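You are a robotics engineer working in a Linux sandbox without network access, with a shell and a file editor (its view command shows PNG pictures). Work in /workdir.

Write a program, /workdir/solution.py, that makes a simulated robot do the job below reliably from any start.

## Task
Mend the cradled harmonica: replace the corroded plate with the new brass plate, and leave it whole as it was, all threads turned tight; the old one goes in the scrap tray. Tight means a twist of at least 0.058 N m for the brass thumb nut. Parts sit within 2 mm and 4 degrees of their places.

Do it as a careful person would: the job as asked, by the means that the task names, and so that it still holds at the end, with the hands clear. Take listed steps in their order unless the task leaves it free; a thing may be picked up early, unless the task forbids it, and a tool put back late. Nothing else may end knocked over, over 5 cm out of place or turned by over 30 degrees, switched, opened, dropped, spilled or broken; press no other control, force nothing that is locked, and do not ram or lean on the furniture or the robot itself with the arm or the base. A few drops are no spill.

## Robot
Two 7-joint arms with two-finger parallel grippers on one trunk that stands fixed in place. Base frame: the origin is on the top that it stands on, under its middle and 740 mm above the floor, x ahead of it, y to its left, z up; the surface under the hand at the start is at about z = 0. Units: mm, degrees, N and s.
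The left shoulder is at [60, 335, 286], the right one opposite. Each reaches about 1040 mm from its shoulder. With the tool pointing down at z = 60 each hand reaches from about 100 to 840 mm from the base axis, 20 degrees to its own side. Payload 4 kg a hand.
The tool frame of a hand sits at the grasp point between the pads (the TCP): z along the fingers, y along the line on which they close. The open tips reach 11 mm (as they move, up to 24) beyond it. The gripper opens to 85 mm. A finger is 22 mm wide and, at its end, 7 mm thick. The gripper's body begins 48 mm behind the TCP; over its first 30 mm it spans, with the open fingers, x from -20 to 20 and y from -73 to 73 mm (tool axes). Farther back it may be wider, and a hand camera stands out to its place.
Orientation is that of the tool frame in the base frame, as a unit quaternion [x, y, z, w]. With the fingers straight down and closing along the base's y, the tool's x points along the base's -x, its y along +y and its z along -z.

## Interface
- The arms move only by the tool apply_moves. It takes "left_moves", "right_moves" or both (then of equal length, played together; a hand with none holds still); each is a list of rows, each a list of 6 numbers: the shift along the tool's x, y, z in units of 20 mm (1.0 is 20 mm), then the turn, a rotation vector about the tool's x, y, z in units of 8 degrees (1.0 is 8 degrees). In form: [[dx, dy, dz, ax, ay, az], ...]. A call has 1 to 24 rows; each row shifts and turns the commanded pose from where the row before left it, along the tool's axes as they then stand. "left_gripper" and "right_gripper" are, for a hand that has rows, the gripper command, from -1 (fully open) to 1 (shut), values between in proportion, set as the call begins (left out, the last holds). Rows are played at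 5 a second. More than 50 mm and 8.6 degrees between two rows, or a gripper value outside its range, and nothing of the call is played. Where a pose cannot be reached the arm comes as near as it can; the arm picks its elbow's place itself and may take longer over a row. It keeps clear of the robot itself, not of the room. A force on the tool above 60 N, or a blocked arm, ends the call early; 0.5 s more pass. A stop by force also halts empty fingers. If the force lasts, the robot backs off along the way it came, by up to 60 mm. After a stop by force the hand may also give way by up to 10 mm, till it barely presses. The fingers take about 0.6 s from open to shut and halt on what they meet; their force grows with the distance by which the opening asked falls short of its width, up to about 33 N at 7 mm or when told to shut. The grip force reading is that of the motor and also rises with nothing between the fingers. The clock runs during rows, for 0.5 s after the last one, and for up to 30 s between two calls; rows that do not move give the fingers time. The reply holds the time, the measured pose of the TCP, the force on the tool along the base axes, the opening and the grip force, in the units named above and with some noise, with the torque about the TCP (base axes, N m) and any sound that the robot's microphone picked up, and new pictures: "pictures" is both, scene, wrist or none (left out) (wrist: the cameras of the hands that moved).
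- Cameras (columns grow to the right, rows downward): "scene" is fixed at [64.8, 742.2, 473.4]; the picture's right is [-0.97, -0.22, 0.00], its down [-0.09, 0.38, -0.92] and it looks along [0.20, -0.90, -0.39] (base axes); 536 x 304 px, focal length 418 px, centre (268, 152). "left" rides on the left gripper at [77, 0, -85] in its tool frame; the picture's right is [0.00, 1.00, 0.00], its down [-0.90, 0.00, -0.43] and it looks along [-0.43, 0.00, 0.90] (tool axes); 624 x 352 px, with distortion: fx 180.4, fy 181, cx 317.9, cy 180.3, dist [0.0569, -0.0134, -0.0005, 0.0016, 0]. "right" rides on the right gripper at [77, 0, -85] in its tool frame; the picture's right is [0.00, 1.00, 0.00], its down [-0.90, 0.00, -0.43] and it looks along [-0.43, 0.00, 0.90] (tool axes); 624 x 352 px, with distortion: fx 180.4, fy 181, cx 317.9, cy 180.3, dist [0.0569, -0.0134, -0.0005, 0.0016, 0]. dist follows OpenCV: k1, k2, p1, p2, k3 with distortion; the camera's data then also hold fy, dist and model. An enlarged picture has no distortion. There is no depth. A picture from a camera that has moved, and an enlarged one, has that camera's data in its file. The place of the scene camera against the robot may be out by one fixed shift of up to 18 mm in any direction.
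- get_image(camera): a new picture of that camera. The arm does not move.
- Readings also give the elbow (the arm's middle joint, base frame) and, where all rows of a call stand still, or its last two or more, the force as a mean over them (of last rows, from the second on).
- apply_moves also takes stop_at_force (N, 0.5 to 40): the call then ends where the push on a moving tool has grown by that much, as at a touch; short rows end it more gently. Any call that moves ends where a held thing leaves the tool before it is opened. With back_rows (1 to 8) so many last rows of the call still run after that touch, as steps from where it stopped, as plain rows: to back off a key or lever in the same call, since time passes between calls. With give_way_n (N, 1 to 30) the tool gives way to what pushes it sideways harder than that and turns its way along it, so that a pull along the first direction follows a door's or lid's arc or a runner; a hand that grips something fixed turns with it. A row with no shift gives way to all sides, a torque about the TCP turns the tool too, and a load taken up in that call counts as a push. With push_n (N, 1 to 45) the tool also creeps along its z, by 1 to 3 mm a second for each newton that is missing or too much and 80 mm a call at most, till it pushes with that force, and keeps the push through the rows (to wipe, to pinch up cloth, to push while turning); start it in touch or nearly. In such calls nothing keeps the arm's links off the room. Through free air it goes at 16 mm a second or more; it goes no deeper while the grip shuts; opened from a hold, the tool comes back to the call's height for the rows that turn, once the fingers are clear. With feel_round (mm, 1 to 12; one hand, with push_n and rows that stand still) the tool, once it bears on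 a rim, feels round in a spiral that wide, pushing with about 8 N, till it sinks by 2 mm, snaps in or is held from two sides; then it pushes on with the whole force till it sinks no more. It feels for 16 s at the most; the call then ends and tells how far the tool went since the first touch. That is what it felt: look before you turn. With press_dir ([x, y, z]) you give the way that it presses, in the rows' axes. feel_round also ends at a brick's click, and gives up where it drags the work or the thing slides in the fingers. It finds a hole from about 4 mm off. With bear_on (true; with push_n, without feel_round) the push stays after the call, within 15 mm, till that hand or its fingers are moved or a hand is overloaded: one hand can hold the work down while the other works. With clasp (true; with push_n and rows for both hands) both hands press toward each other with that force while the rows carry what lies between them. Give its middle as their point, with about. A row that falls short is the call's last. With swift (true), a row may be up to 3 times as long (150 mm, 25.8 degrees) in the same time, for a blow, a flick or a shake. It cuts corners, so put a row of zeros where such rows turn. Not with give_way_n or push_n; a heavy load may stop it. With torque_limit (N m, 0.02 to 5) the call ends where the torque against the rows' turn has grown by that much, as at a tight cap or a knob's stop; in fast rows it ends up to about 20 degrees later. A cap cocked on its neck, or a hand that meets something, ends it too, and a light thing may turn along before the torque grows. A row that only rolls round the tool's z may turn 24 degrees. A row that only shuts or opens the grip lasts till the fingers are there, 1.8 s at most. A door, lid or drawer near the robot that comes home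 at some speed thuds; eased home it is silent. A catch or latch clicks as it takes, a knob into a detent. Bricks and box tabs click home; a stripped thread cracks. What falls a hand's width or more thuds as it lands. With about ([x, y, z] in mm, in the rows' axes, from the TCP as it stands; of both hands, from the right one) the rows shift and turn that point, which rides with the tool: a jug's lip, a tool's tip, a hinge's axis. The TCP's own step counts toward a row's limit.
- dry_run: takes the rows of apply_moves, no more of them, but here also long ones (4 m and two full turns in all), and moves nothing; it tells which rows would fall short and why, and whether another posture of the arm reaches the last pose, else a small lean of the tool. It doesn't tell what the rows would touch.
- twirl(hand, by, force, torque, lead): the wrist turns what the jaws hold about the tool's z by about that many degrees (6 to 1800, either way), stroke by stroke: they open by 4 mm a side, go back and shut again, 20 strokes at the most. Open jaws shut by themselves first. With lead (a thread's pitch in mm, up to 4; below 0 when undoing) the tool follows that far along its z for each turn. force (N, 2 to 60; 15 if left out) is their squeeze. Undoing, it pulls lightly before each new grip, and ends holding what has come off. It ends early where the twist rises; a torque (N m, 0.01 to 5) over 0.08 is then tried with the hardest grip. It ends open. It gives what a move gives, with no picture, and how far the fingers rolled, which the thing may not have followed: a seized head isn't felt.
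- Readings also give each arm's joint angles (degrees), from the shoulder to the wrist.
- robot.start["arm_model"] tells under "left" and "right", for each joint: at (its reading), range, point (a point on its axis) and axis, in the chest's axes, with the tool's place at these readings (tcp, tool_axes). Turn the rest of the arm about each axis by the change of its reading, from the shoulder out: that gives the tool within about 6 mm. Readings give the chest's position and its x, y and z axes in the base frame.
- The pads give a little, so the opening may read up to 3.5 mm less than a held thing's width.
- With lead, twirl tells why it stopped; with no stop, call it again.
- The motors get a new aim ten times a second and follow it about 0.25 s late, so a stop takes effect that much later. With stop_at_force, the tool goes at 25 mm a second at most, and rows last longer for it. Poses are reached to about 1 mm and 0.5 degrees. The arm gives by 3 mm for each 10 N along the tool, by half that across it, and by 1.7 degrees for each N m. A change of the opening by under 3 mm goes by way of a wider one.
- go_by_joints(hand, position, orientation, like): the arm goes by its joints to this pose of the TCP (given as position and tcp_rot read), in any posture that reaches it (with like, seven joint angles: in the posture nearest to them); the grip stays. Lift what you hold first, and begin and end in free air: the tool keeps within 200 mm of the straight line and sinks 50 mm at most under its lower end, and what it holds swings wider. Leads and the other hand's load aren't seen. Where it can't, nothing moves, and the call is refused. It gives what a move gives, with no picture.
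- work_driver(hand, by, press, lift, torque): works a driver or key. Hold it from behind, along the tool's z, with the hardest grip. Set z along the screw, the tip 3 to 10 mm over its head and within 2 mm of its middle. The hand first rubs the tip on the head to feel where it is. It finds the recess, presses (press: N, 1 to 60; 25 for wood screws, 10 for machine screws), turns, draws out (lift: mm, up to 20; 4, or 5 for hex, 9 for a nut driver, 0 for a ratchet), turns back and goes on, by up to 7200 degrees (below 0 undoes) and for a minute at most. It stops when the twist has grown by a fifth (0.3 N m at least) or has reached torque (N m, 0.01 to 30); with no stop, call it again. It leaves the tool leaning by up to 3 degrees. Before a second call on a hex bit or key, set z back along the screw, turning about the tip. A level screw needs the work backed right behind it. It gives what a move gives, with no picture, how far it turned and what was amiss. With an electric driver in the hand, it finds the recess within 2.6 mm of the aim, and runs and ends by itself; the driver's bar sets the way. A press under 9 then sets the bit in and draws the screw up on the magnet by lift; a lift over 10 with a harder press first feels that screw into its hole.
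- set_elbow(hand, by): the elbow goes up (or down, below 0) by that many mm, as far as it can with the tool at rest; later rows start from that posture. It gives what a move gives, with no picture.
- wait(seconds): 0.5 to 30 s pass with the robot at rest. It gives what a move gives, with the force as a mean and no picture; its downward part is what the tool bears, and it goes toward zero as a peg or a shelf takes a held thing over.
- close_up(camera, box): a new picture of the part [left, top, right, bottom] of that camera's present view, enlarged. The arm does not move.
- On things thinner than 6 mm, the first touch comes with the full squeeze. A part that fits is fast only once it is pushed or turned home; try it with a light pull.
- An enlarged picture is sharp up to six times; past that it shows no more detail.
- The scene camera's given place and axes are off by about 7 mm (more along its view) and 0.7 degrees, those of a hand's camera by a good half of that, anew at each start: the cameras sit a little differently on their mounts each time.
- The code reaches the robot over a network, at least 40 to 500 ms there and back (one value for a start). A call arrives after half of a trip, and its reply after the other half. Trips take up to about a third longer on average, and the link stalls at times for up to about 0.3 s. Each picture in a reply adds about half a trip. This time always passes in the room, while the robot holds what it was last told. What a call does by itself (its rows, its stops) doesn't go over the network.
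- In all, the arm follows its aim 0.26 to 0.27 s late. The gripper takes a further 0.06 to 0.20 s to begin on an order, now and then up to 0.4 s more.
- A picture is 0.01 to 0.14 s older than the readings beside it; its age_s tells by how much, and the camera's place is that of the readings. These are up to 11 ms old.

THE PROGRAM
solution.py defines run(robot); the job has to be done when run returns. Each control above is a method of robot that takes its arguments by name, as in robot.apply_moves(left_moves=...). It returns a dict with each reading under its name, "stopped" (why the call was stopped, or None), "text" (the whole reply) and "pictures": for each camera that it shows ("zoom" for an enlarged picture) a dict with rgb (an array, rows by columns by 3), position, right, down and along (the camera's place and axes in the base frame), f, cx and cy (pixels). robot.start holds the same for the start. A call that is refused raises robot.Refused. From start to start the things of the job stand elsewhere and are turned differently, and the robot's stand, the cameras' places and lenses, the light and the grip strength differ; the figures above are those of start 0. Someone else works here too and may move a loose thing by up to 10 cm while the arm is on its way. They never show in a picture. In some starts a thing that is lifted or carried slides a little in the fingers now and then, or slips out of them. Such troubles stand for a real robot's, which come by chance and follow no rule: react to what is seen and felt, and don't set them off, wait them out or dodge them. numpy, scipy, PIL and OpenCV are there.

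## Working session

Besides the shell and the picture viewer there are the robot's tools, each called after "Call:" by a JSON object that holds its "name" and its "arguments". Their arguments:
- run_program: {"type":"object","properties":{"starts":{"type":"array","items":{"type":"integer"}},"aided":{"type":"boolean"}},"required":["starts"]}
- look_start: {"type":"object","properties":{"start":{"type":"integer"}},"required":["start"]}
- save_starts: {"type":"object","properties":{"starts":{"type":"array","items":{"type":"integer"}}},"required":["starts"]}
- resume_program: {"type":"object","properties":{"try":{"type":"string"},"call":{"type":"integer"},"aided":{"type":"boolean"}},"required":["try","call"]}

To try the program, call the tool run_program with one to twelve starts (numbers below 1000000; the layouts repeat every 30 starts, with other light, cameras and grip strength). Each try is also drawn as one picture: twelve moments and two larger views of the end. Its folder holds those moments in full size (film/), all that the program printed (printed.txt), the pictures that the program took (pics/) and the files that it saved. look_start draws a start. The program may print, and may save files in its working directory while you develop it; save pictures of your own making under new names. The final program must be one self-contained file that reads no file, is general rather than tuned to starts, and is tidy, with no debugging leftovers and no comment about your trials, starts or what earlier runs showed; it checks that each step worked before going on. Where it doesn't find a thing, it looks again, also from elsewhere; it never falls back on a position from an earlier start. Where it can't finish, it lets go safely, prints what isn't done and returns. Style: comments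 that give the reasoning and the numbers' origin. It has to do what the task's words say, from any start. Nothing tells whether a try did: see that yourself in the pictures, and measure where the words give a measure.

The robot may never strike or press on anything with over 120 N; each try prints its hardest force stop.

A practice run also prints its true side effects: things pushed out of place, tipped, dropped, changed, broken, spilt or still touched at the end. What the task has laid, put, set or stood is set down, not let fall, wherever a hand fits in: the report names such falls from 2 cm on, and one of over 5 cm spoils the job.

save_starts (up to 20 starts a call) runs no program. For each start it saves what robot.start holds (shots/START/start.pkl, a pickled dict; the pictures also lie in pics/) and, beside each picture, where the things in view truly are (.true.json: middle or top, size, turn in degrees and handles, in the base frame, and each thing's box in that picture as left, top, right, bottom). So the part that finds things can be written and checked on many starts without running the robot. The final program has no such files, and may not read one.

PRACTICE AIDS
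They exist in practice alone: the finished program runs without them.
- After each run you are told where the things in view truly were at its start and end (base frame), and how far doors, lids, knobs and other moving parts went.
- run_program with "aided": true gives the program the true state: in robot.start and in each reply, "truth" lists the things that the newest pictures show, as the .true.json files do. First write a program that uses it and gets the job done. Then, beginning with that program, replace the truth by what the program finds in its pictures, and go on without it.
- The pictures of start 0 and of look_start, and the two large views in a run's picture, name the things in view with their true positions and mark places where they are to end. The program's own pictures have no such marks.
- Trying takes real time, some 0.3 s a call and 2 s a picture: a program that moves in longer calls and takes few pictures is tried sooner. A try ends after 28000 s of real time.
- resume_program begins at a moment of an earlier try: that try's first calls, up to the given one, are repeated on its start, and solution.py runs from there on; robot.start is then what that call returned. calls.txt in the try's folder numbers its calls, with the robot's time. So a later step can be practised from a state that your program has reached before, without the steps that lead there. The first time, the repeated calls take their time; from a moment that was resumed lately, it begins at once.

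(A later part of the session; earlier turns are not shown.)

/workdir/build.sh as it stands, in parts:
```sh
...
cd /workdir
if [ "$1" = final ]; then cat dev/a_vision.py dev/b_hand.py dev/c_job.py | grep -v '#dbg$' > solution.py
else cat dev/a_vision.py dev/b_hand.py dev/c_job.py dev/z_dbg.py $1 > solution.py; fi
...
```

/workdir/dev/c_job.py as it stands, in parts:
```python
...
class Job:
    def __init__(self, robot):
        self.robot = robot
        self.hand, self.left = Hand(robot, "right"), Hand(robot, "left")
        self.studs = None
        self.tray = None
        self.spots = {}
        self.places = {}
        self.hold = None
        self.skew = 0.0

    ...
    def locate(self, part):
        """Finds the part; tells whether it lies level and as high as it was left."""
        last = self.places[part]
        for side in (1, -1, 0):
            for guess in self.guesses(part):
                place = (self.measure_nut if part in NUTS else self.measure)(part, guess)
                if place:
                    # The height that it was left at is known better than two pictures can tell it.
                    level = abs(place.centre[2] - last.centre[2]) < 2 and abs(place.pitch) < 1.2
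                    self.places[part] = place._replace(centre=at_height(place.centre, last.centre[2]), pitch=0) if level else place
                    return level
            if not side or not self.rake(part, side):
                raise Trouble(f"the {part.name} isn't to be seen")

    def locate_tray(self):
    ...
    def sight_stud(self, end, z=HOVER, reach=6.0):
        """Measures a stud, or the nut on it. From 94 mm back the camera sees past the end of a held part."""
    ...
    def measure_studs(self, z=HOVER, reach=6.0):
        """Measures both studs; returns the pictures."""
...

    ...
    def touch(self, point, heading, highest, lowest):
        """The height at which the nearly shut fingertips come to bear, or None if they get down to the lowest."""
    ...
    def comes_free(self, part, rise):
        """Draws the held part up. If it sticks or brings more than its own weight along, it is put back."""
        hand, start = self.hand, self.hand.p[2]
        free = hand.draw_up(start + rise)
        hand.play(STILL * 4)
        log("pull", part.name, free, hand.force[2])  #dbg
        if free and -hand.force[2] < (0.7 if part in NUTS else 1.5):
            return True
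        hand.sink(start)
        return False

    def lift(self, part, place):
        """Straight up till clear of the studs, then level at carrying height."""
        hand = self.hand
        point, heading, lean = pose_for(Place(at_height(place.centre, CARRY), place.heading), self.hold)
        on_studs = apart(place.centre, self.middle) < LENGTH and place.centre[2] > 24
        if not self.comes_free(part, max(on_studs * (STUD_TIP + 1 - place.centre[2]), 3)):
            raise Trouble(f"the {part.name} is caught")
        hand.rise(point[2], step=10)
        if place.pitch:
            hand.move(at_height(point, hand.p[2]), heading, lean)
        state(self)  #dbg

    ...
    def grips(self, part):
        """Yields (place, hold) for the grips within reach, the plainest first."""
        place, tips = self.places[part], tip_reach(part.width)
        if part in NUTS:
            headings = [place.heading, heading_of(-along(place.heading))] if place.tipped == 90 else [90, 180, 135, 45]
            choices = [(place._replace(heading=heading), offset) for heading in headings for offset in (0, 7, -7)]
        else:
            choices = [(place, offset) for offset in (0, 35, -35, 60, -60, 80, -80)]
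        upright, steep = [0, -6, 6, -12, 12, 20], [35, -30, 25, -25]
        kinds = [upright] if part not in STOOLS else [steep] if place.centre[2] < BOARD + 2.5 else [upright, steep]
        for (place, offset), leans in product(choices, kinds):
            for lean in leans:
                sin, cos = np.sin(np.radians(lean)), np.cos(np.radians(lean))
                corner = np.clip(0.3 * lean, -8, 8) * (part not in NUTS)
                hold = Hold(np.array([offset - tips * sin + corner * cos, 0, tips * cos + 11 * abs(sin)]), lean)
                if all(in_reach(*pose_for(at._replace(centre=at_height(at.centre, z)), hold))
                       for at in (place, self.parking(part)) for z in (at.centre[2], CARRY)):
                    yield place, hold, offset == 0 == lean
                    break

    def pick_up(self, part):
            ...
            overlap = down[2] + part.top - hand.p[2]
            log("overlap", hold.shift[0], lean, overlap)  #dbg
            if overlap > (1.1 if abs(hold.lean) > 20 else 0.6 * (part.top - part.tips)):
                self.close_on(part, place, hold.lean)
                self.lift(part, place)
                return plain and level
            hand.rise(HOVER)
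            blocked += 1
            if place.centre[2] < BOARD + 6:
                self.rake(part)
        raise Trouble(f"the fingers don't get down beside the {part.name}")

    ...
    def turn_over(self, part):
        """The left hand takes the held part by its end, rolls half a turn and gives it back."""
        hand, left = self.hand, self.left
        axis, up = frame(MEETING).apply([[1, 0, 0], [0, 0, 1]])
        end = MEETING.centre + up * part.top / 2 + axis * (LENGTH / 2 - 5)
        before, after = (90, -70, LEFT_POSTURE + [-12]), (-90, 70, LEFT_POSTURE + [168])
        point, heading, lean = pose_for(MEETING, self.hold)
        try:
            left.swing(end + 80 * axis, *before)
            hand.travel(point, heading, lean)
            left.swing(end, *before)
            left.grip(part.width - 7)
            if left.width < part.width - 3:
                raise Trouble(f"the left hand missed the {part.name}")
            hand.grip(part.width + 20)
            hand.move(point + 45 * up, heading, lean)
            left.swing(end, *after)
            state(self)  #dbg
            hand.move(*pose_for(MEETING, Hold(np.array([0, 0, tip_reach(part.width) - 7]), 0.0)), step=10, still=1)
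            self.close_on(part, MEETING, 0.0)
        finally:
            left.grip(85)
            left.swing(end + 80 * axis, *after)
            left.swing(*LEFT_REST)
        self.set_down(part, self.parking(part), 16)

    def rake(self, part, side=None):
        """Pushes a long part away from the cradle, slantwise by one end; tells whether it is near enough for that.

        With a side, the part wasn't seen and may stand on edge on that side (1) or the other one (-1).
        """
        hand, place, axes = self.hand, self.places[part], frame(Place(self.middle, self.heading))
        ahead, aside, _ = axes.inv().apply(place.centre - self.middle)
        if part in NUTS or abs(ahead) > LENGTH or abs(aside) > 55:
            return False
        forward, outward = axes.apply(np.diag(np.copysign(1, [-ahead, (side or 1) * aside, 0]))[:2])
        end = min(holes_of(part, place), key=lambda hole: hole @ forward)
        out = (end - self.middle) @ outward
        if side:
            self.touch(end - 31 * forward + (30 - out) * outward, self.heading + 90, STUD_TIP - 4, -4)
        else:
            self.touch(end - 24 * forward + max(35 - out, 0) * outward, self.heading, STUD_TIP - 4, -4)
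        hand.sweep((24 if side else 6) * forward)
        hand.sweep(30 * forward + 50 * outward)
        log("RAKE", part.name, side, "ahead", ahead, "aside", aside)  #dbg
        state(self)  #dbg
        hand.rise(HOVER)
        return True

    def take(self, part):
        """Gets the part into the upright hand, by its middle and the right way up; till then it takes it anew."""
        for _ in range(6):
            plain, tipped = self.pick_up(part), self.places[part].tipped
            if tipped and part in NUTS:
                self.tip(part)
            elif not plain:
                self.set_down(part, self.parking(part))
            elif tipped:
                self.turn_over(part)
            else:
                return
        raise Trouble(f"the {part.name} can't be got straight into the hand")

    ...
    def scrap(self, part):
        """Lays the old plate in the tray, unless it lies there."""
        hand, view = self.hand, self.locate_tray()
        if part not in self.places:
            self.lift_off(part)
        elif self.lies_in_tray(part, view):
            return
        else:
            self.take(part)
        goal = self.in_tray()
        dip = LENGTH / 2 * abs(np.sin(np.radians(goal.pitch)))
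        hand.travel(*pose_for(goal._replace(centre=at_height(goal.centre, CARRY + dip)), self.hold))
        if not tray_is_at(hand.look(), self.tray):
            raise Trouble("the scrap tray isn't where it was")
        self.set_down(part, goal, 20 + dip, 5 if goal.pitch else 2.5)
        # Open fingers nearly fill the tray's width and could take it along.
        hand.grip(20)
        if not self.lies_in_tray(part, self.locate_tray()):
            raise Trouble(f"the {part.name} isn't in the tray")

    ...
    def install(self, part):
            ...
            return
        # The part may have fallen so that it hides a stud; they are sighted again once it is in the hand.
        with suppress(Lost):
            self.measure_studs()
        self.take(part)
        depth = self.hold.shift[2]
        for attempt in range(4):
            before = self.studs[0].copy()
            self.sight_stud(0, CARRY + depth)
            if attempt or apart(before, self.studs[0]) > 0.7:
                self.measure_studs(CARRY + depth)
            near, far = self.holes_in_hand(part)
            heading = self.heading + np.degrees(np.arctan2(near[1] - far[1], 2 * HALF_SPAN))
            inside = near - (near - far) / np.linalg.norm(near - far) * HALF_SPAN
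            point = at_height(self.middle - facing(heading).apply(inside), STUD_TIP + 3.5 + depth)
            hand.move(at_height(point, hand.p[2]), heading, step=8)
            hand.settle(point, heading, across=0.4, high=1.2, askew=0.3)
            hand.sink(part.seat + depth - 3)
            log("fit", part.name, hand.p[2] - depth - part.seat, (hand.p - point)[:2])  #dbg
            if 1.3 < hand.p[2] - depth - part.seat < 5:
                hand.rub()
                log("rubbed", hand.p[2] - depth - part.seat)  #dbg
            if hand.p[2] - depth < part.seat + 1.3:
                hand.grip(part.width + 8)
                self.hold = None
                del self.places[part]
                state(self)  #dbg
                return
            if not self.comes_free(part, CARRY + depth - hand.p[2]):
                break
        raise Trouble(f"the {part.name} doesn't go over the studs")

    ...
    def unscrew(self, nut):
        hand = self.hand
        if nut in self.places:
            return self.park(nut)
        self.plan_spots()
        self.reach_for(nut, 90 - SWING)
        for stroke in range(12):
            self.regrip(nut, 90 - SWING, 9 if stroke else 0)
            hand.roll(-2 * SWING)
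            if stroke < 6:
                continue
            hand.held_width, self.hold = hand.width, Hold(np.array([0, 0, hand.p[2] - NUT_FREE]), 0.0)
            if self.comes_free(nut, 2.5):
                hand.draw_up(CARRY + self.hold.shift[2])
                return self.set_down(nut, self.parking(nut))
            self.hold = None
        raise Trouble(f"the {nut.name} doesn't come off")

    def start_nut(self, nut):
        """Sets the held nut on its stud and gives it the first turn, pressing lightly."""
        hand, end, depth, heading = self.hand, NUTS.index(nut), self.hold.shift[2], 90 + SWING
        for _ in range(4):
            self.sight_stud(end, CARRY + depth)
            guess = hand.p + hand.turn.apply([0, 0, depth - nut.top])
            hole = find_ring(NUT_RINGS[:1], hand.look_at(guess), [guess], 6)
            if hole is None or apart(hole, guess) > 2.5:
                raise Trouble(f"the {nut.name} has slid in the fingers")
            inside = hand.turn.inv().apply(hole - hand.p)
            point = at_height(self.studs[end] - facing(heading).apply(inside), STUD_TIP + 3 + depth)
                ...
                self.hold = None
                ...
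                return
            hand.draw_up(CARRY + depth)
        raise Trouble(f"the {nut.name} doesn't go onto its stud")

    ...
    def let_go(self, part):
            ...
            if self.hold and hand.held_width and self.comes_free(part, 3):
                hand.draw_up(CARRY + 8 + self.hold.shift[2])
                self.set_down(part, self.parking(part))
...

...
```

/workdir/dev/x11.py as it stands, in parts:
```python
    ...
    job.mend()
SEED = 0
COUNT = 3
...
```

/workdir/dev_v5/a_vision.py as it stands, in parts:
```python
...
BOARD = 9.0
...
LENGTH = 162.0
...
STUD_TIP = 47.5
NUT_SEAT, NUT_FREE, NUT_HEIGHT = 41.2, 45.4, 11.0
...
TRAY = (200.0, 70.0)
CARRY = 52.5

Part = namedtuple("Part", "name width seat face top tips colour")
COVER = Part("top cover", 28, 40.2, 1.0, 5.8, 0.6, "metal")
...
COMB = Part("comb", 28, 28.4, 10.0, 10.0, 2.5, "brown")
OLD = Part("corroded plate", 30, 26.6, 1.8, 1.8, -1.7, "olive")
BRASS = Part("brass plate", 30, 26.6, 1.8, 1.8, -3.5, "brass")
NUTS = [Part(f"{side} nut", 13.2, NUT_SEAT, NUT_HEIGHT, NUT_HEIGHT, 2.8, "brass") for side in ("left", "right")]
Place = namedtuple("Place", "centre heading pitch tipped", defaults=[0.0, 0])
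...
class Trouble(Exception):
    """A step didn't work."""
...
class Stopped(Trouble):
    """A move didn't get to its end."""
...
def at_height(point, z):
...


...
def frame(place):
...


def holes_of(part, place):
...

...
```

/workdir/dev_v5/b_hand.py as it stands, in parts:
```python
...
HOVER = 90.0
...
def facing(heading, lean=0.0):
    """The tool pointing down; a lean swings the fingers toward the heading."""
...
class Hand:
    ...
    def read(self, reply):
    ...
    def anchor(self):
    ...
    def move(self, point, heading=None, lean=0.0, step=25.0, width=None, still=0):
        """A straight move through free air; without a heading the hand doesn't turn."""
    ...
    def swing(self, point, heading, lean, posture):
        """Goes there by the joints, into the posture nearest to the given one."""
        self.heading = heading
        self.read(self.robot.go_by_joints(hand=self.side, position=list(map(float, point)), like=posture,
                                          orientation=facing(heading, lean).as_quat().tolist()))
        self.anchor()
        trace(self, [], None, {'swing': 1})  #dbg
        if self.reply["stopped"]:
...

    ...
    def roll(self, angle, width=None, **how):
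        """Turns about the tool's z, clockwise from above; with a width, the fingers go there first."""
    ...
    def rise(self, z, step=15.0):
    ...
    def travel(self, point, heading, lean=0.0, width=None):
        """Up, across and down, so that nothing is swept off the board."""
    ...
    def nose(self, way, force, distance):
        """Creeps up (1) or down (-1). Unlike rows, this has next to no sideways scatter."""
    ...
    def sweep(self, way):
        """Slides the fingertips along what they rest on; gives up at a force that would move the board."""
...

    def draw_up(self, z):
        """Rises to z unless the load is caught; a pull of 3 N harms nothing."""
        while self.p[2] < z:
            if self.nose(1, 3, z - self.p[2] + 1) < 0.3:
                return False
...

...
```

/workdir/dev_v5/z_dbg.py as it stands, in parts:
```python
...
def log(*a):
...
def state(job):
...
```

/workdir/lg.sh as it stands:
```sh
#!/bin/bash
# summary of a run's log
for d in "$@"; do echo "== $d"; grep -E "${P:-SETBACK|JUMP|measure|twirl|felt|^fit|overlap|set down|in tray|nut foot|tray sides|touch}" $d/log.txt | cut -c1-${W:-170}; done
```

```bash
cd /workdir && python3 - <<'EOF'
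import re
s=open('dev/a_vision.py').read()
s=s.replace('CARRY = 52.5\n','')
s=s.replace('"name width seat face top tips colour")','"name width seat face top tips colour carry", defaults=[52.5])')
s=s.replace('-1.7, "olive")','-1.7, "olive", 57.0)').replace('-3.5, "brass")','-3.5, "brass", 57.0)')
open('dev/a_vision.py','w').write(s)

s=open('dev/b_hand.py').read()
s=s.replace('''        self.heading = heading
        self.read(self.robot.go_by_joints(hand=self.side, position=list(map(float, point)), like=posture,
                                          orientation=facing(heading, lean).as_quat().tolist()))
        self.anchor()
''','''        try:
            reply = self.robot.go_by_joints(hand=self.side, position=list(map(float, point)), like=posture,
                                            orientation=facing(heading, lean).as_quat().tolist())
        except self.robot.Refused as refusal:
            raise Stopped(f"a move was refused ({refusal})") from None
        self.heading = heading
        self.read(reply)
        self.anchor()
''')
s=s.replace('''    def draw_up(self, z):
        """Rises to z unless the load is caught; a pull of 3 N harms nothing."""
        while self.p[2] < z:
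            if self.nose(1, 3, z - self.p[2] + 1) < 0.3:''','''    def draw_up(self, z, force=3.0):
        """Rises to z unless the load is caught; a pull of 3 N harms nothing."""
        while self.p[2] < z:
            if self.nose(1, force, z - self.p[2] + 1) < 0.3:''')
open('dev/b_hand.py','w').write(s)

s=open('dev/c_job.py').read()
def sub(a,b,n=1):
    global s
    assert s.count(a)>=1,a
    s=s.replace(a,b)
sub('''        hand, start = self.hand, self.hand.p[2]
        free = hand.draw_up(start + rise)
''','''        hand, start, limit = self.hand, self.hand.p[2], 0.75 if part in NUTS else 1.5
        free = hand.draw_up(start + rise, 2 * limit)
''')
sub("if free and -hand.force[2] < (0.7 if part in NUTS else 1.5):","if free and -hand.force[2] < limit:")
sub("comes_free(nut, 2.5)","comes_free(nut, 1.5)")
sub("at_height(place.centre, CARRY)","at_height(place.centre, part.carry)")
sub("(at.centre[2], CARRY)","(at.centre[2], part.carry)")
sub("at_height(goal.centre, CARRY + dip)","at_height(goal.centre, part.carry + dip)")
sub("self.sight_stud(0, CARRY + depth)","self.sight_stud(0, part.carry + depth)")
sub("self.measure_studs(CARRY + depth)","self.measure_studs(part.carry + depth)")
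sub("facing(heading).apply(inside), STUD_TIP + 3.5 + depth)","facing(heading).apply(inside), part.carry - 1.5 + depth)")
sub("part.seat < 5:","part.seat < 6:")
sub("self.comes_free(part, CARRY + depth","self.comes_free(part, part.carry + depth")
sub("hand.draw_up(CARRY + self.hold","hand.draw_up(nut.carry + self.hold")
sub("self.sight_stud(end, CARRY + depth)","self.sight_stud(end, nut.carry + depth)")
sub("hand.draw_up(CARRY + depth)","hand.draw_up(nut.carry + depth)")
sub("hand.draw_up(CARRY + 8 +","hand.draw_up(part.carry + 8 +")
sub('''            self.hold = None
        raise Trouble(f"the {nut.name} doesn't come off")''','''            # A nut that has dropped back onto its stud hangs on the thread's end till it is run on a little.
            self.hold = hand.held_width = None
            hand.roll(90)
        raise Trouble(f"the {nut.name} doesn't come off")''')
sub('''        try:
            left.swing(end + 80 * axis, *before)
            hand.travel(point, heading, lean)
''','''        hand.travel(point - 60 * axis, heading, lean)
        try:
            left.swing(end + 80 * axis, *before)
            hand.move(point, heading, lean, still=1)
''')
old=s[s.index("    def rake(self, part, side=None):"):s.index("    def take(self, part):")]
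new='''    def beside_cradle(self, part, side=1):
        """For a long part there: the direction of its far end, the one away from the cradle, and its near hole."""
        place, axes = self.places[part], frame(Place(self.middle, self.heading))
        ahead, aside, _ = axes.inv().apply(place.centre - self.middle)
        if part in NUTS or abs(ahead) > LENGTH or abs(aside) > 55:
            return None
        forward, outward = axes.apply(np.diag(np.copysign(1, [-ahead, side * aside, 0]))[:2])
        return forward, outward, min(holes_of(part, place), key=lambda hole: hole @ forward)

    def rake(self, forward, outward, hole):
        """Pushes a part that lies against the cradle slantwise by one end, which gains about 10 mm."""
        self.touch(hole - 24 * forward + max(35 - (hole - self.middle) @ outward, 0) * outward, self.heading, STUD_TIP - 4, -4)
        self.hand.sweep(6 * forward)
        self.hand.sweep(50 * forward + 28 * outward)
        log("RAKE")  #dbg
        state(self)  #dbg
        self.hand.rise(HOVER)

    def topple(self, part, forward, outward, hole):
        """Lays flat what may stand on edge beside the cradle, by a stroke from the harmonica's axis outward."""
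        hand, across, start = self.hand, self.heading + 90, at_height(self.middle, OLD.seat + OLD.top + 3)
        if part != COMB:
            self.touch(self.middle + 30 * outward + ((hole - self.middle) @ forward - 31) * forward, across, STUD_TIP - 4, -4)
            hand.sweep(((self.middle - hand.p) @ forward - 58) * forward)
            start = at_height(self.middle + 103 * forward, BOARD + NUT_HEIGHT + 2)
        self.touch(start - 3 * outward, across, STUD_TIP - 4, start[2])
        with suppress(Stopped):
            hand.move(hand.p + (75 if part == COMB else 48) * outward, step=8)
        log("TOPPLE", part.name, outward)  #dbg
        state(self)  #dbg
        hand.rise(HOVER)

'''
s=s.replace(old,new)
sub('''            if not side or not self.rake(part, side):
                raise Trouble(f"the {part.name} isn't to be seen")
''','''            beside = side and self.beside_cradle(part, side)
            if not beside:
                raise Trouble(f"the {part.name} isn't to be seen")
            self.topple(part, *beside)
''')
sub('''            if place.centre[2] < BOARD + 6:
                self.rake(part)
''','''            if place.centre[2] < BOARD + 6 and (beside := self.beside_cradle(part)):
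                self.rake(*beside)
''')
open('dev/c_job.py','w').write(s)
EOF
grep -n CARRY dev/[abc]_*.py; python3 --version; ./build.sh dev/x11.py; cat > ends.sh <<'EOF'
#!/bin/bash
for d in "$@"; do echo "== $d"; cat $d/printed.txt | cut -c1-200; done
EOF
chmod +x ends.sh
```

```text
Python 3.13.15
built
```

```bash
cd /workdir && sed -i 's/self.middle + 30 \* outward/self.middle + 30.5 * outward/' dev/c_job.py && sed -i 's/^SEED = 0/SEED = 1/' dev/x11.py && ./build.sh dev/x11.py
```

```text
built
```

Call:
{"name": "run_program", "arguments": {"starts": [28,13,3], "aided": true}}

```text
start 28: the program ran to its end; ended at 1411 s after 787 calls; force stops 0; side effects: none; picture: runs/049_start28/film.png
truly, at the start (base frame, mm): brass plate middle [212.0, -70.0, 18.0], turned -90.0 degrees; wooden comb middle [217.0, 145.0, 33.0], turned -90.0 degrees; silver plate middle [217.0, 145.0, 39.0], turned -90.0 degrees; top cover middle [217.0, 145.0, 43.0], turned -90.0 degrees; brass thumb nut middle [217.0, 218.0, 47.0], turned -90.0 degrees; brass thumb nut middle [217.0, 72.0, 47.0], turned -90.0 degrees; corroded plate middle [217.0, 145.0, 28.0], turned -90.0 degrees; harp scrap top [317.0, -65.0, 13.0], turned -90.0 degrees; scrap tray middle [317.0, -65.0, 19.0], turned -90.0 degrees; red plug middle [459.0, 519.0, 6.0], turned -90.0 degrees; red plug middle [459.0, 564.0, 6.0], turned -90.0 degrees; harmonica leaflet middle [513.0, 195.0, 133.0], turned -83.0 degrees; red patch lead middle [362.0, 542.0, 3.0]; blue plug middle [459.0, -228.0, 6.0], turned -90.0 degrees; repair board middle [262.0, 145.0, 13.0], turned -90.0 degrees; lower cover middle [217.0, 145.0, 34.0], turned -90.0 degrees
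truly, at the end (base frame, mm): brass plate middle [217.0, 145.0, 28.0], turned -90.0 degrees; wooden comb middle [179.0, 134.0, 14.0], turned -87.0 degrees; silver plate middle [324.0, 192.0, 16.0], turned -89.0 degrees; top cover middle [326.0, 193.0, 12.0], turned -90.0 degrees; brass thumb nut middle [218.0, 270.0, 15.0], turned 157.0 degrees; brass thumb nut middle [217.0, 31.0, 15.0], turned 157.0 degrees; corroded plate middle [318.0, -66.0, 14.0], turned -95.0 degrees; harp scrap top [321.0, -63.0, 13.0], turned -95.0 degrees; lower cover middle [217.0, 145.0, 34.0], turned -90.0 degrees; repair board middle [262.0, 145.0, 13.0], turned -90.0 degrees; red t-shirt middle [347.0, 733.0, 48.0]; scrap tray middle [321.0, -63.0, 19.0], turned -95.0 degrees; red patch lead middle [362.0, 542.0, 3.0]; harmonica leaflet middle [513.0, 195.0, 133.0], turned -83.0 degrees; white tub middle [325.0, 725.0, 43.0], turned -90.0 degrees; red plug middle [459.0, 564.0, 6.0], turned -90.0 degrees
silver plate: dropped
>> park silver plate at [42, 3] -> [44, 3, 10] y-90 t0 took 275
comb: dropped
comb: a move was stopped (stopped in row 4 (right hand): the force on the tool changed by as much as was asked; the commanded pose now lies on the row's line, as far along as the tool got)
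comb: a move was stopped (out of reach)
>> install comb at [0, -9] -> [-9, -9, 43] y-90 t63 took 496
Stopped: a move was stopped (out of reach). Not done: put on the comb, put on the silver plate, put on the top cover, tighten the right nut, tighten the left nut, check on the corroded plate

start 13: the program ran to its end; ended at 2253 s after 1280 calls; force stops 0; side effects: none; picture: runs/049_start13/film.png
truly, at the start (base frame, mm): brass plate middle [262.0, -170.0, 18.0], turned -90.0 degrees; wooden comb middle [267.0, 45.0, 33.0], turned -90.0 degrees; silver plate middle [267.0, 45.0, 39.0], turned -90.0 degrees; top cover middle [267.0, 45.0, 43.0], turned -90.0 degrees; brass thumb nut middle [267.0, 118.0, 47.0], turned -90.0 degrees; brass thumb nut middle [267.0, -28.0, 47.0], turned -90.0 degrees; corroded plate middle [267.0, 45.0, 28.0], turned -90.0 degrees; harp scrap top [367.0, -165.0, 13.0], turned -90.0 degrees; blue plug middle [509.0, -328.0, 6.0], turned -90.0 degrees; blue patch lead middle [412.0, -351.0, 3.0]; blue plug middle [509.0, -373.0, 6.0], turned -90.0 degrees; scrap tray middle [367.0, -165.0, 19.0], turned -90.0 degrees; harmonica leaflet middle [557.0, 126.0, 133.0], turned -83.0 degrees; trackball ball middle [227.0, -341.0, 31.0], turned 99.0 degrees; green t-shirt middle [369.0, -539.0, 50.0]; small white dish middle [227.0, -341.0, 10.0], turned -81.0 degrees
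truly, at the end (base frame, mm): brass plate middle [266.0, 44.0, 28.0], turned -90.0 degrees; wooden comb middle [267.0, 44.0, 33.0], turned -90.0 degrees; silver plate middle [267.0, 44.0, 39.0], turned -90.0 degrees; top cover middle [267.0, 44.0, 43.0], turned -90.0 degrees; brass thumb nut middle [266.0, 117.0, 47.0], turned -81.0 degrees; brass thumb nut middle [267.0, -29.0, 47.0], turned -83.0 degrees; corroded plate middle [372.0, -165.0, 14.0], turned -93.0 degrees; harp scrap top [371.0, -164.0, 13.0], turned -93.0 degrees; scrap tray middle [371.0, -164.0, 19.0], turned -93.0 degrees; blue patch lead middle [412.0, -351.0, 3.0]; blue plug middle [509.0, -328.0, 6.0], turned -90.0 degrees; red t-shirt middle [397.0, 633.0, 48.0]; trackball ball middle [227.0, -341.0, 31.0], turned 99.0 degrees; blue plug middle [509.0, -373.0, 6.0], turned -90.0 degrees; repair board middle [311.0, 45.0, 13.0], turned -90.0 degrees; lower cover middle [267.0, 44.0, 34.0], turned -90.0 degrees
top cover: it slipped out of the fingers
top cover: the fingers missed the top cover
top cover: the fingers missed the top cover
top cover: the fingers missed the top cover
top cover: the fingers missed the top cover
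silver plate: dropped
>> park silver plate at [39, 4] -> [39, 3, 10] y-90 t0 took 352
comb: dropped
>> park comb at [40, -5] -> [40, -5, 14] y-90 t0 took 358
top cover: dropped
top cover: a move was refused (it found no way there; nothing moved)
top cover: a move was refused (it found no way there; nothing moved)
>> install top cover at [23, -7] -> [48, -6, 12] y-88 t180 took 382
The harmonica is mended and the corroded plate is in the tray.

start 3: the program ran to its end; ended at 2090 s after 1134 calls; force stops 0; side effects: none; picture: runs/049_start3/film.png
truly, at the start (base frame, mm): brass plate middle [212.0, -120.0, 18.0], turned -90.0 degrees; wooden comb middle [217.0, 95.0, 33.0], turned -90.0 degrees; silver plate middle [217.0, 95.0, 39.0], turned -90.0 degrees; top cover middle [217.0, 95.0, 43.0], turned -90.0 degrees; brass thumb nut middle [217.0, 22.0, 47.0], turned -90.0 degrees; corroded plate middle [217.0, 95.0, 28.0], turned -90.0 degrees; harp scrap top [317.0, -115.0, 13.0], turned -90.0 degrees; harmonica leaflet middle [514.0, 189.0, 133.0], turned -86.0 degrees; scrap tray middle [317.0, -115.0, 19.0], turned -90.0 degrees; red plug middle [459.0, 468.0, 6.0], turned -90.0 degrees; blue plug middle [459.0, -278.0, 6.0], turned -90.0 degrees; red plug middle [459.0, 514.0, 6.0], turned -90.0 degrees; blue plug middle [459.0, -324.0, 6.0], turned -90.0 degrees; blue patch lead middle [362.0, -301.0, 3.0]; red patch lead middle [362.0, 492.0, 3.0]; trackball ball middle [209.0, -282.0, 31.0], turned 83.0 degrees
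truly, at the end (base frame, mm): brass plate middle [217.0, 94.0, 28.0], turned -90.0 degrees; wooden comb middle [218.0, 94.0, 33.0], turned -90.0 degrees; silver plate middle [217.0, 94.0, 39.0], turned -90.0 degrees; top cover middle [217.0, 94.0, 43.0], turned -90.0 degrees; brass thumb nut middle [217.0, 167.0, 47.0], turned -89.0 degrees; brass thumb nut middle [217.0, 21.0, 47.0], turned -101.0 degrees; corroded plate middle [317.0, -118.0, 14.0], turned -91.0 degrees; harp scrap top [317.0, -115.0, 13.0], turned -90.0 degrees; scrap tray middle [317.0, -115.0, 19.0], turned -90.0 degrees; blue patch lead middle [362.0, -301.0, 3.0]; trackball ball middle [209.0, -282.0, 31.0], turned 83.0 degrees; blue plug middle [459.0, -278.0, 6.0], turned -90.0 degrees; small white dish middle [209.0, -282.0, 10.0], turned -97.0 degrees; red t-shirt middle [347.0, 683.0, 48.0]; repair board middle [262.0, 95.0, 13.0], turned -90.0 degrees; blue plug middle [459.0, -324.0, 6.0], turned -90.0 degrees
top cover: dropped
>> park top cover at [28, -3] -> [42, -4, 12] y-94 t180 took 329
comb: dropped
>> park comb at [45, -5] -> [45, -5, 14] y-90 t0 took 249
silver plate: dropped
>> install silver plate at [1, -16] -> [1, -16, 45] y-90 t4 took 189
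top cover: a move was refused (it found no way there; nothing moved)
top cover: a move was refused (it found no way there; nothing moved)
The harmonica is mended and the corroded plate is in the tray.
```

```bash
cd /workdir && grep -E "LEFT|SETBACK.*refused" -B1 runs/049_start3/log.txt | grep -v "^--" | tail -32 | cut -c1-200 | sed 's/ T \[[^]]*\]//; s/ F \[[^]]*\]//'; P="SETBACK|JUMP|DROP|RAKE|TOPPLE|^measure|overlap|^grasp|^TRUE" W=150 ./lg.sh runs/049_start13 | awk '/SETBACK park top/{f=1} f' | head -36
```

```text
  #1 t1 n2  LEFT [502.4 279.4 341. ] h180.0 w 85.1 g 0.1 J [-18, 22, -38, 77, 14, 85, 161] 
  #2 t8 n0 {'swing': 1} LEFT [289.7 570.3 340. ] h-0.1 w 85.1 g 0.0 J [-43, 3, 3, 97, 0, 79, 46] 
  #783 t1381 n7  p [321.5  15.9 162.8] h89.8 w 28.1 g 32.0 J [11, 25, -41, 116, 6, 28, 37] 
  #784 t1386 n0 {'swing': 1} LEFT [319.7 225.7 216. ] h89.5 w 85.1 g 0.2 J [-53, 38, -23, 130, -46, 67, -20] 
  #785 t1387 n4  p [320.1  71.8 183.7] h90.3 w 28.1 g 31.3 J [20, 26, -38, 107, 7, 34, 30] 
  #786 t1389 n0 {'swing': 1} LEFT [320.  150.2 189. ] h90.3 w 85.1 g 0.0 J [-44, 44, -28, 136, -60, 53, -12] 
  #787 t1390 n2 {'left_g': 0.51} LEFT [320.1 150.5 188.9] h90.6 w 28.1 g 31.9 J [-44, 44, -28, 137, -60, 53, -12] 
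JUMP top cover [320.0, 79.0, 164.0] -> topc [314, 106, 14] y-86 t166 z[8, 20] call 790 hand [320.4  55.8 224.7]
  #790 t1395 n2 {'left_g': -1.0} LEFT [320.1 150.5 188.8] h90.6 w 85.3 g 0.0 J [-44, 44, -28, 137, -60, 53, -12] 
  #791 t1404 n0 {'swing': 1} LEFT [320.  225.5 216.6] h-89.6 w 85.3 g 0.1 J [-62, 42, -37, 129, -41, 60, 151] 
  #792 t1410 n0 {'swing': 1} LEFT [290.2 569.8 340.2] h-0.0 w 85.3 g 0.1 J [-48, 3, -2, 97, 0, 79, 46] 
SETBACK install top cover a move was refused (it found no way there; nothing moved)
  #859 t1526 n6  p [320.7  16.  162. ] h89.9 w 28.0 g 24.1 J [29, 20, -16, 117, -16, 29, 59] 
  #860 t1530 n0 {'swing': 1} LEFT [320.1 225.7 215.8] h90.4 w 85.3 g 0.0 J [-53, 38, -24, 130, -46, 67, -21] 
  #861 t1531 n4  p [319.4  72.  184.1] h89.9 w 28.0 g 24.1 J [38, 22, -13, 108, -12, 34, 49] 
  #862 t1533 n0 {'swing': 1} LEFT [319.8 150.  188.9] h90.1 w 85.3 g 0.0 J [-44, 44, -29, 137, -60, 53, -12] 
  #863 t1535 n2 {'left_g': 0.51} LEFT [319.3 150.2 188.6] h90.1 w 27.8 g 28.1 J [-44, 44, -29, 137, -60, 53, -12] 
JUMP top cover [319.0, 79.0, 166.0] -> topc [295, 116, 15] y-86 t9 z[9, 21] call 866 hand [318.6  57.5 224.5]
  #866 t1539 n2 {'left_g': -1.0} LEFT [319.4 150.1 188.4] h90.1 w 85.4 g 0.0 J [-44, 44, -29, 137, -60, 53, -12] 
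  #867 t1548 n0 {'swing': 1} LEFT [320.5 225.6 215.6] h-90.3 w 85.4 g 0.1 J [-62, 43, -37, 129, -41, 60, 151] 
  #868 t1554 n0 {'swing': 1} LEFT [290.4 569.9 340. ] h-0.2 w 85.4 g 0.1 J [-48, 3, -2, 97, 0, 79, 46] 
SETBACK install top cover a move was refused (it found no way there; nothing moved)
SETBACK park top cover it slipped out of the fingers
TRUE topc [344, 82, 15] y-90 t11 z[9, 21]
measure top cover [343.79  82.1   11.43] 90.413 0.555 span 146.138 dots [0.93 0.04]
overlap 0.0 0.555 4.958
grasp top cover 23.2 shift [ 0.56 -1.21 27.56] lean 0
SETBACK park top cover the fingers missed the top cover
TRUE topc [342, 83, 16] y-90 t18 z[9, 23]
measure top cover [341.84  82.31  11.35] 90.078 0.009 span 145.971 dots [0.98 0.08]
overlap 0.0 0 5.259
grasp top cover 24.4 shift [ 0.49 -0.86 26.97] lean 0
SETBACK park top cover the fingers missed the top cover
TRUE topc [341, 83, 16] y-89 t15 z[9, 22]
measure top cover [340.53  82.77  10.69] 90.367 -0.227 span 146.173 dots [1.04 0.09]
overlap 0.0 0 5.059
grasp top cover 22.8 shift [ 0.73  0.13 27.47] lean 0
SETBACK park top cover the fingers missed the top cover
TRUE topc [338, 83, 16] y-90 t15 z[9, 22]
measure top cover [337.08  83.18  11.42] 90.165 0.061 span 146.209 dots [1.07 0.09]
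overlap 0.0 0 4.959
grasp top cover 23.0 shift [ 0.31 -2.02 27.57] lean 0
SETBACK park top cover the fingers missed the top cover
TRUE topc [337, 84, 15] y-90 t14 z[9, 21]
measure top cover [335.85  83.77  10.8 ] 90.383 -0.098 span 145.89 dots [1.08 0.09]
JUMP top cover [336.0, 84.0, 14.0] -> topc [325, 28, 12] y-89 t0 z[9, 15] call 276 hand [335.6  83.3  45.1]
overlap 0.0 0 2.859
measure top cover [324.46  28.05   8.34] 90.533 -0.247 span 146.486 dots [1.   0.09]
overlap 0.0 -0.247 5.062
grasp top cover 27.9 shift [ 0.05  0.26 25.16] lean 0
TRUE topc [325, 29, 58] y-89 t0 z[55, 61]
grasp silver plate 30.1 shift [ 0.3  -0.41 20.  ] lean 0.0
TRUE silvp [267, 45, 53] y-90 t0 z[53, 54] | topc [373, 92, 12] y-90 t0 z[9, 15]
DROP silver plate at [39, 4] -> [39, 3, 10] y-90 t0
SETBACK park silver plate dropped
TRUE silvp [305, 48, 10] y-90 t0 z[9, 11]
measure silver plate [304.58  47.49   9.12] 89.966 0.314 span 146.218 dots [1.   0.07]
measure top cover [372.18  92.12   9.19] 90.231 -0.081 span 145.462 dots [1.08 0.1 ]
```

```bash
cd /workdir && P="SETBACK|JUMP|DROP|RAKE|TOPPLE|^measure|overlap|^grasp|^TRUE|^felt|stopped|reach" W=190 ./lg.sh runs/049_start28 | awk '/DROP comb/{f=1} f' | sed 's/ T \[[^]]*\]//' | head -40; ls runs/049_start13/pics | grep "right.png" | head -12 | tr '\n' ' '; grep -n "DROP silver" -A45 runs/049_start28/log.txt | grep -E "RAKE|TRUE|JUMP" | cut -c1-200 | head
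```

```text
DROP comb at [0, -9] -> [-9, -9, 43] y-90 t63
SETBACK install comb dropped
TRUE brasp [217, 145, 28] y-90 t0 z[27, 29] | woodc [207, 136, 43] y-90 t63 z[29, 58]
measure comb [322.49 192.15   6.97] 90.8 -0.272 span 146.198 dots [0.85 0.02]
measure comb [322.24 191.96   7.43] 90.714 0.076 span 145.936 dots [0.89 0.02]
measure comb [322.66 192.07   6.65] 90.856 0.235 span 146.105 dots [0.99 0.07]
measure comb [322.51 191.81   6.64] 90.842 0.31 span 145.978 dots [0.89 0.05]
JUMP wooden comb [207.0, 136.0, 43.0] -> woodc [184, 135, 21] y-91 t36 z[9, 34] call 611 hand [218.8 144.1  81.8]
  #611 t1086 n5 {'stop_a': 4} p [218.8 144.1  82.1] h180.0 F [0.8 1.  0.1] w 3.9 g 0.0 J [61, 41, -16, 92, 14, 47, 96] ["stopped in row 4 (right hand): the force on t
SETBACK install comb a move was stopped (stopped in row 4 (right hand): the force on the tool changed by as much as was asked; the commanded pose now lies on the row's line, as far along as 
TRUE woodc [184, 135, 21] y-91 t36 z[9, 34]
measure comb [322.63 191.99   6.36] 90.91 0.139 span 146.462 dots [0.84 0.06]
measure comb [322.5  192.03   7.25] 90.928 0.29 span 146.187 dots [0.98 0.07]
measure comb [322.61 192.06   6.88] 90.828 -0.176 span 146.277 dots [0.99 0.06]
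measure comb [322.65 191.99   6.51] 90.665 -0.006 span 146.043 dots [0.84 0.05]
measure comb [322.52 192.     7.33] 90.703 -0.319 span 146.379 dots [0.88 0.04]
felt False 31.0
TOPPLE comb [-1. -0.  0.]
TRUE woodc [183, 135, 14] y-90 t0 z[9, 19]
measure comb [322.58 191.93   6.59] 90.836 0.382 span 145.858 dots [0.84 0.05]
measure comb [182.39 134.75   9.23] 89.966 0.547 span 145.915 dots [0.46 0.11]
  #721 t1286 n4 {'stop_a': 4} p [183.2 134.1  51.4] h89.7 F [-1.  -0.7  1.8] w 34.2 g 0.0 J [104, 49, 47, 99, -45, 52, 53] ["stopped in row 4 (right hand): the force on 
overlap 0.0 0 -8.875
felt True 8.9
JUMP wooden comb [183.0, 136.0, 14.0] -> woodc [182, 147, 14] y-90 t0 z[9, 19] call 734 hand [175.   54.9  33.1]
JUMP wooden comb [182.0, 147.0, 14.0] -> woodc [182, 156, 14] y-91 t0 z[9, 19] call 735 hand [168.8  64.3  33.1]
JUMP wooden comb [182.0, 156.0, 14.0] -> woodc [181, 167, 14] y-92 t0 z[9, 19] call 736 hand [163.1  75.7  33.2]
JUMP wooden comb [181.0, 167.0, 14.0] -> woodc [181, 177, 14] y-94 t0 z[9, 19] call 737 hand [156.6  86.   33.1]
JUMP wooden comb [181.0, 177.0, 14.0] -> woodc [181, 184, 14] y-95 t0 z[9, 19] call 738 hand [153.6  93.7  33.1]
RAKE
TRUE woodc [181, 184, 14] y-95 t0 z[9, 19]
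measure comb [322.79 191.8    6.62] 90.854 0.581 span 146.146 dots [0.85 0.05]
measure comb [180.23 184.42   9.49] 85.391 -0.379 span 146.39 dots [0.48 0.11]
  #766 t1371 n4 {'stop_a': 4} p [181.1 184.4  51.7] h85.1 F [0.5 0.  0. ] w 34.2 g 0.0 J [102, 52, 45, 89, -42, 56, 41] ["stopped in row 4 (right hand): the force on the 
overlap 0.0 0 -9.175
felt True 9.0
JUMP wooden comb [181.0, 183.0, 14.0] -> woodc [180, 173, 14] y-93 t0 z[9, 19] call 778 hand [174.6 265.3  33.2]
JUMP wooden comb [180.0, 173.0, 14.0] -> woodc [180, 162, 14] y-92 t0 z[9, 19] call 779 hand [169.3 254.7  33.2]
JUMP wooden comb [180.0, 162.0, 14.0] -> woodc [179, 153, 14] y-90 t0 z[9, 19] call 780 hand [162.9 244.7  33. ]
JUMP wooden comb [179.0, 153.0, 14.0] -> woodc [179, 141, 14] y-89 t0 z[9, 19] call 781 hand [157.5 233.2  33.2]
000_right.png 005_right.png 008_right.png 040_right.png 1003_right.png 1041_right.png 1084_right.png 1129_right.png 1350_right.png 228_right.png 329_right.png 394_right.png 306-TRUE silvp [260, 148, 10] y-90 t0 z[9, 11]
```

```bash
cd /workdir && tail -12 runs/049_start28/log.txt | cut -c1-260 | sed 's/ T \[[^]]*\]//'; python3 - <<'EOF'
from PIL import Image
im=Image.open('/workdir/runs/049_start13/pics/040_right.png'); print(im.size)
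im.crop((140,0,500,190)).resize((1080,570),Image.LANCZOS).save('/tmp/m.png')
EOF
```

```text
  #781 t1403 n4 {'push_n': 1} p [157.5 233.2  33.5] h90.1 F [0.5 0.2 0.9] w 4.5 g 0.2 J [101, 57, 40, 79, -40, 58, 38] 
JUMP wooden comb [179.0, 141.0, 14.0] -> woodc [179, 134, 14] y-87 t0 z[9, 19] call 782 hand [152.5 225.8  31.8]
  #782 t1405 n4 {'push_n': 1} p [152.5 225.8  32.1] h90.1 F [-0.1 -0.1  1. ] w 4.5 g 0.1 J [101, 56, 40, 81, -40, 57, 38] 
RAKE
TRUE woodc [179, 134, 14] y-87 t0 z[9, 19]
  #783 t1406 n4  p [151.3 225.4  84.7] h90.1 F [ 0.2  0.  -0.4] w 4.5 g 0.1 J [102, 51, 42, 79, -36, 62, 35] ['right hand out of reach, approached as far as the arm can: row 4 (row 4: the arm would meet the other arm; short by 7.0 mm and 
SETBACK install comb a move was stopped (out of reach)
TRUE 
  #784 t1408 n2 {'right_': 0.75} p [151.5 225.4  84.5] h90.1 F [-0.  -0.1 -0. ] w 10.7 g 0.0 J [102, 51, 42, 79, -36, 62, 35] 
  #785 t1409 n1  p [151.5 225.4  84.6] h90.1 F [-0.5 -0.4  0.8] w 10.7 g 0.2 J [102, 51, 42, 79, -36, 62, 35] ['right hand out of reach, approached as far as the arm can: row 1 (row 1: the arm would meet the other arm; short by 5.0 mm an
  #786 t1410 n2 {'right_': 0.61} p [151.5 225.4  84.6] h90.1 F [-0.1  0.1  0. ] w 16.4 g 0.1 J [102, 51, 42, 79, -36, 62, 35] 
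  #787 t1411 n1  p [151.5 225.4  84.6] h90.1 F [-0.1  0.5  0.4] w 16.4 g 0.0 J [102, 51, 42, 79, -36, 62, 35] ['right hand out of reach, approached as far as the arm can: row 1 (row 1: the arm would meet the other arm; short by 5.0 mm and 
(624, 352)
```

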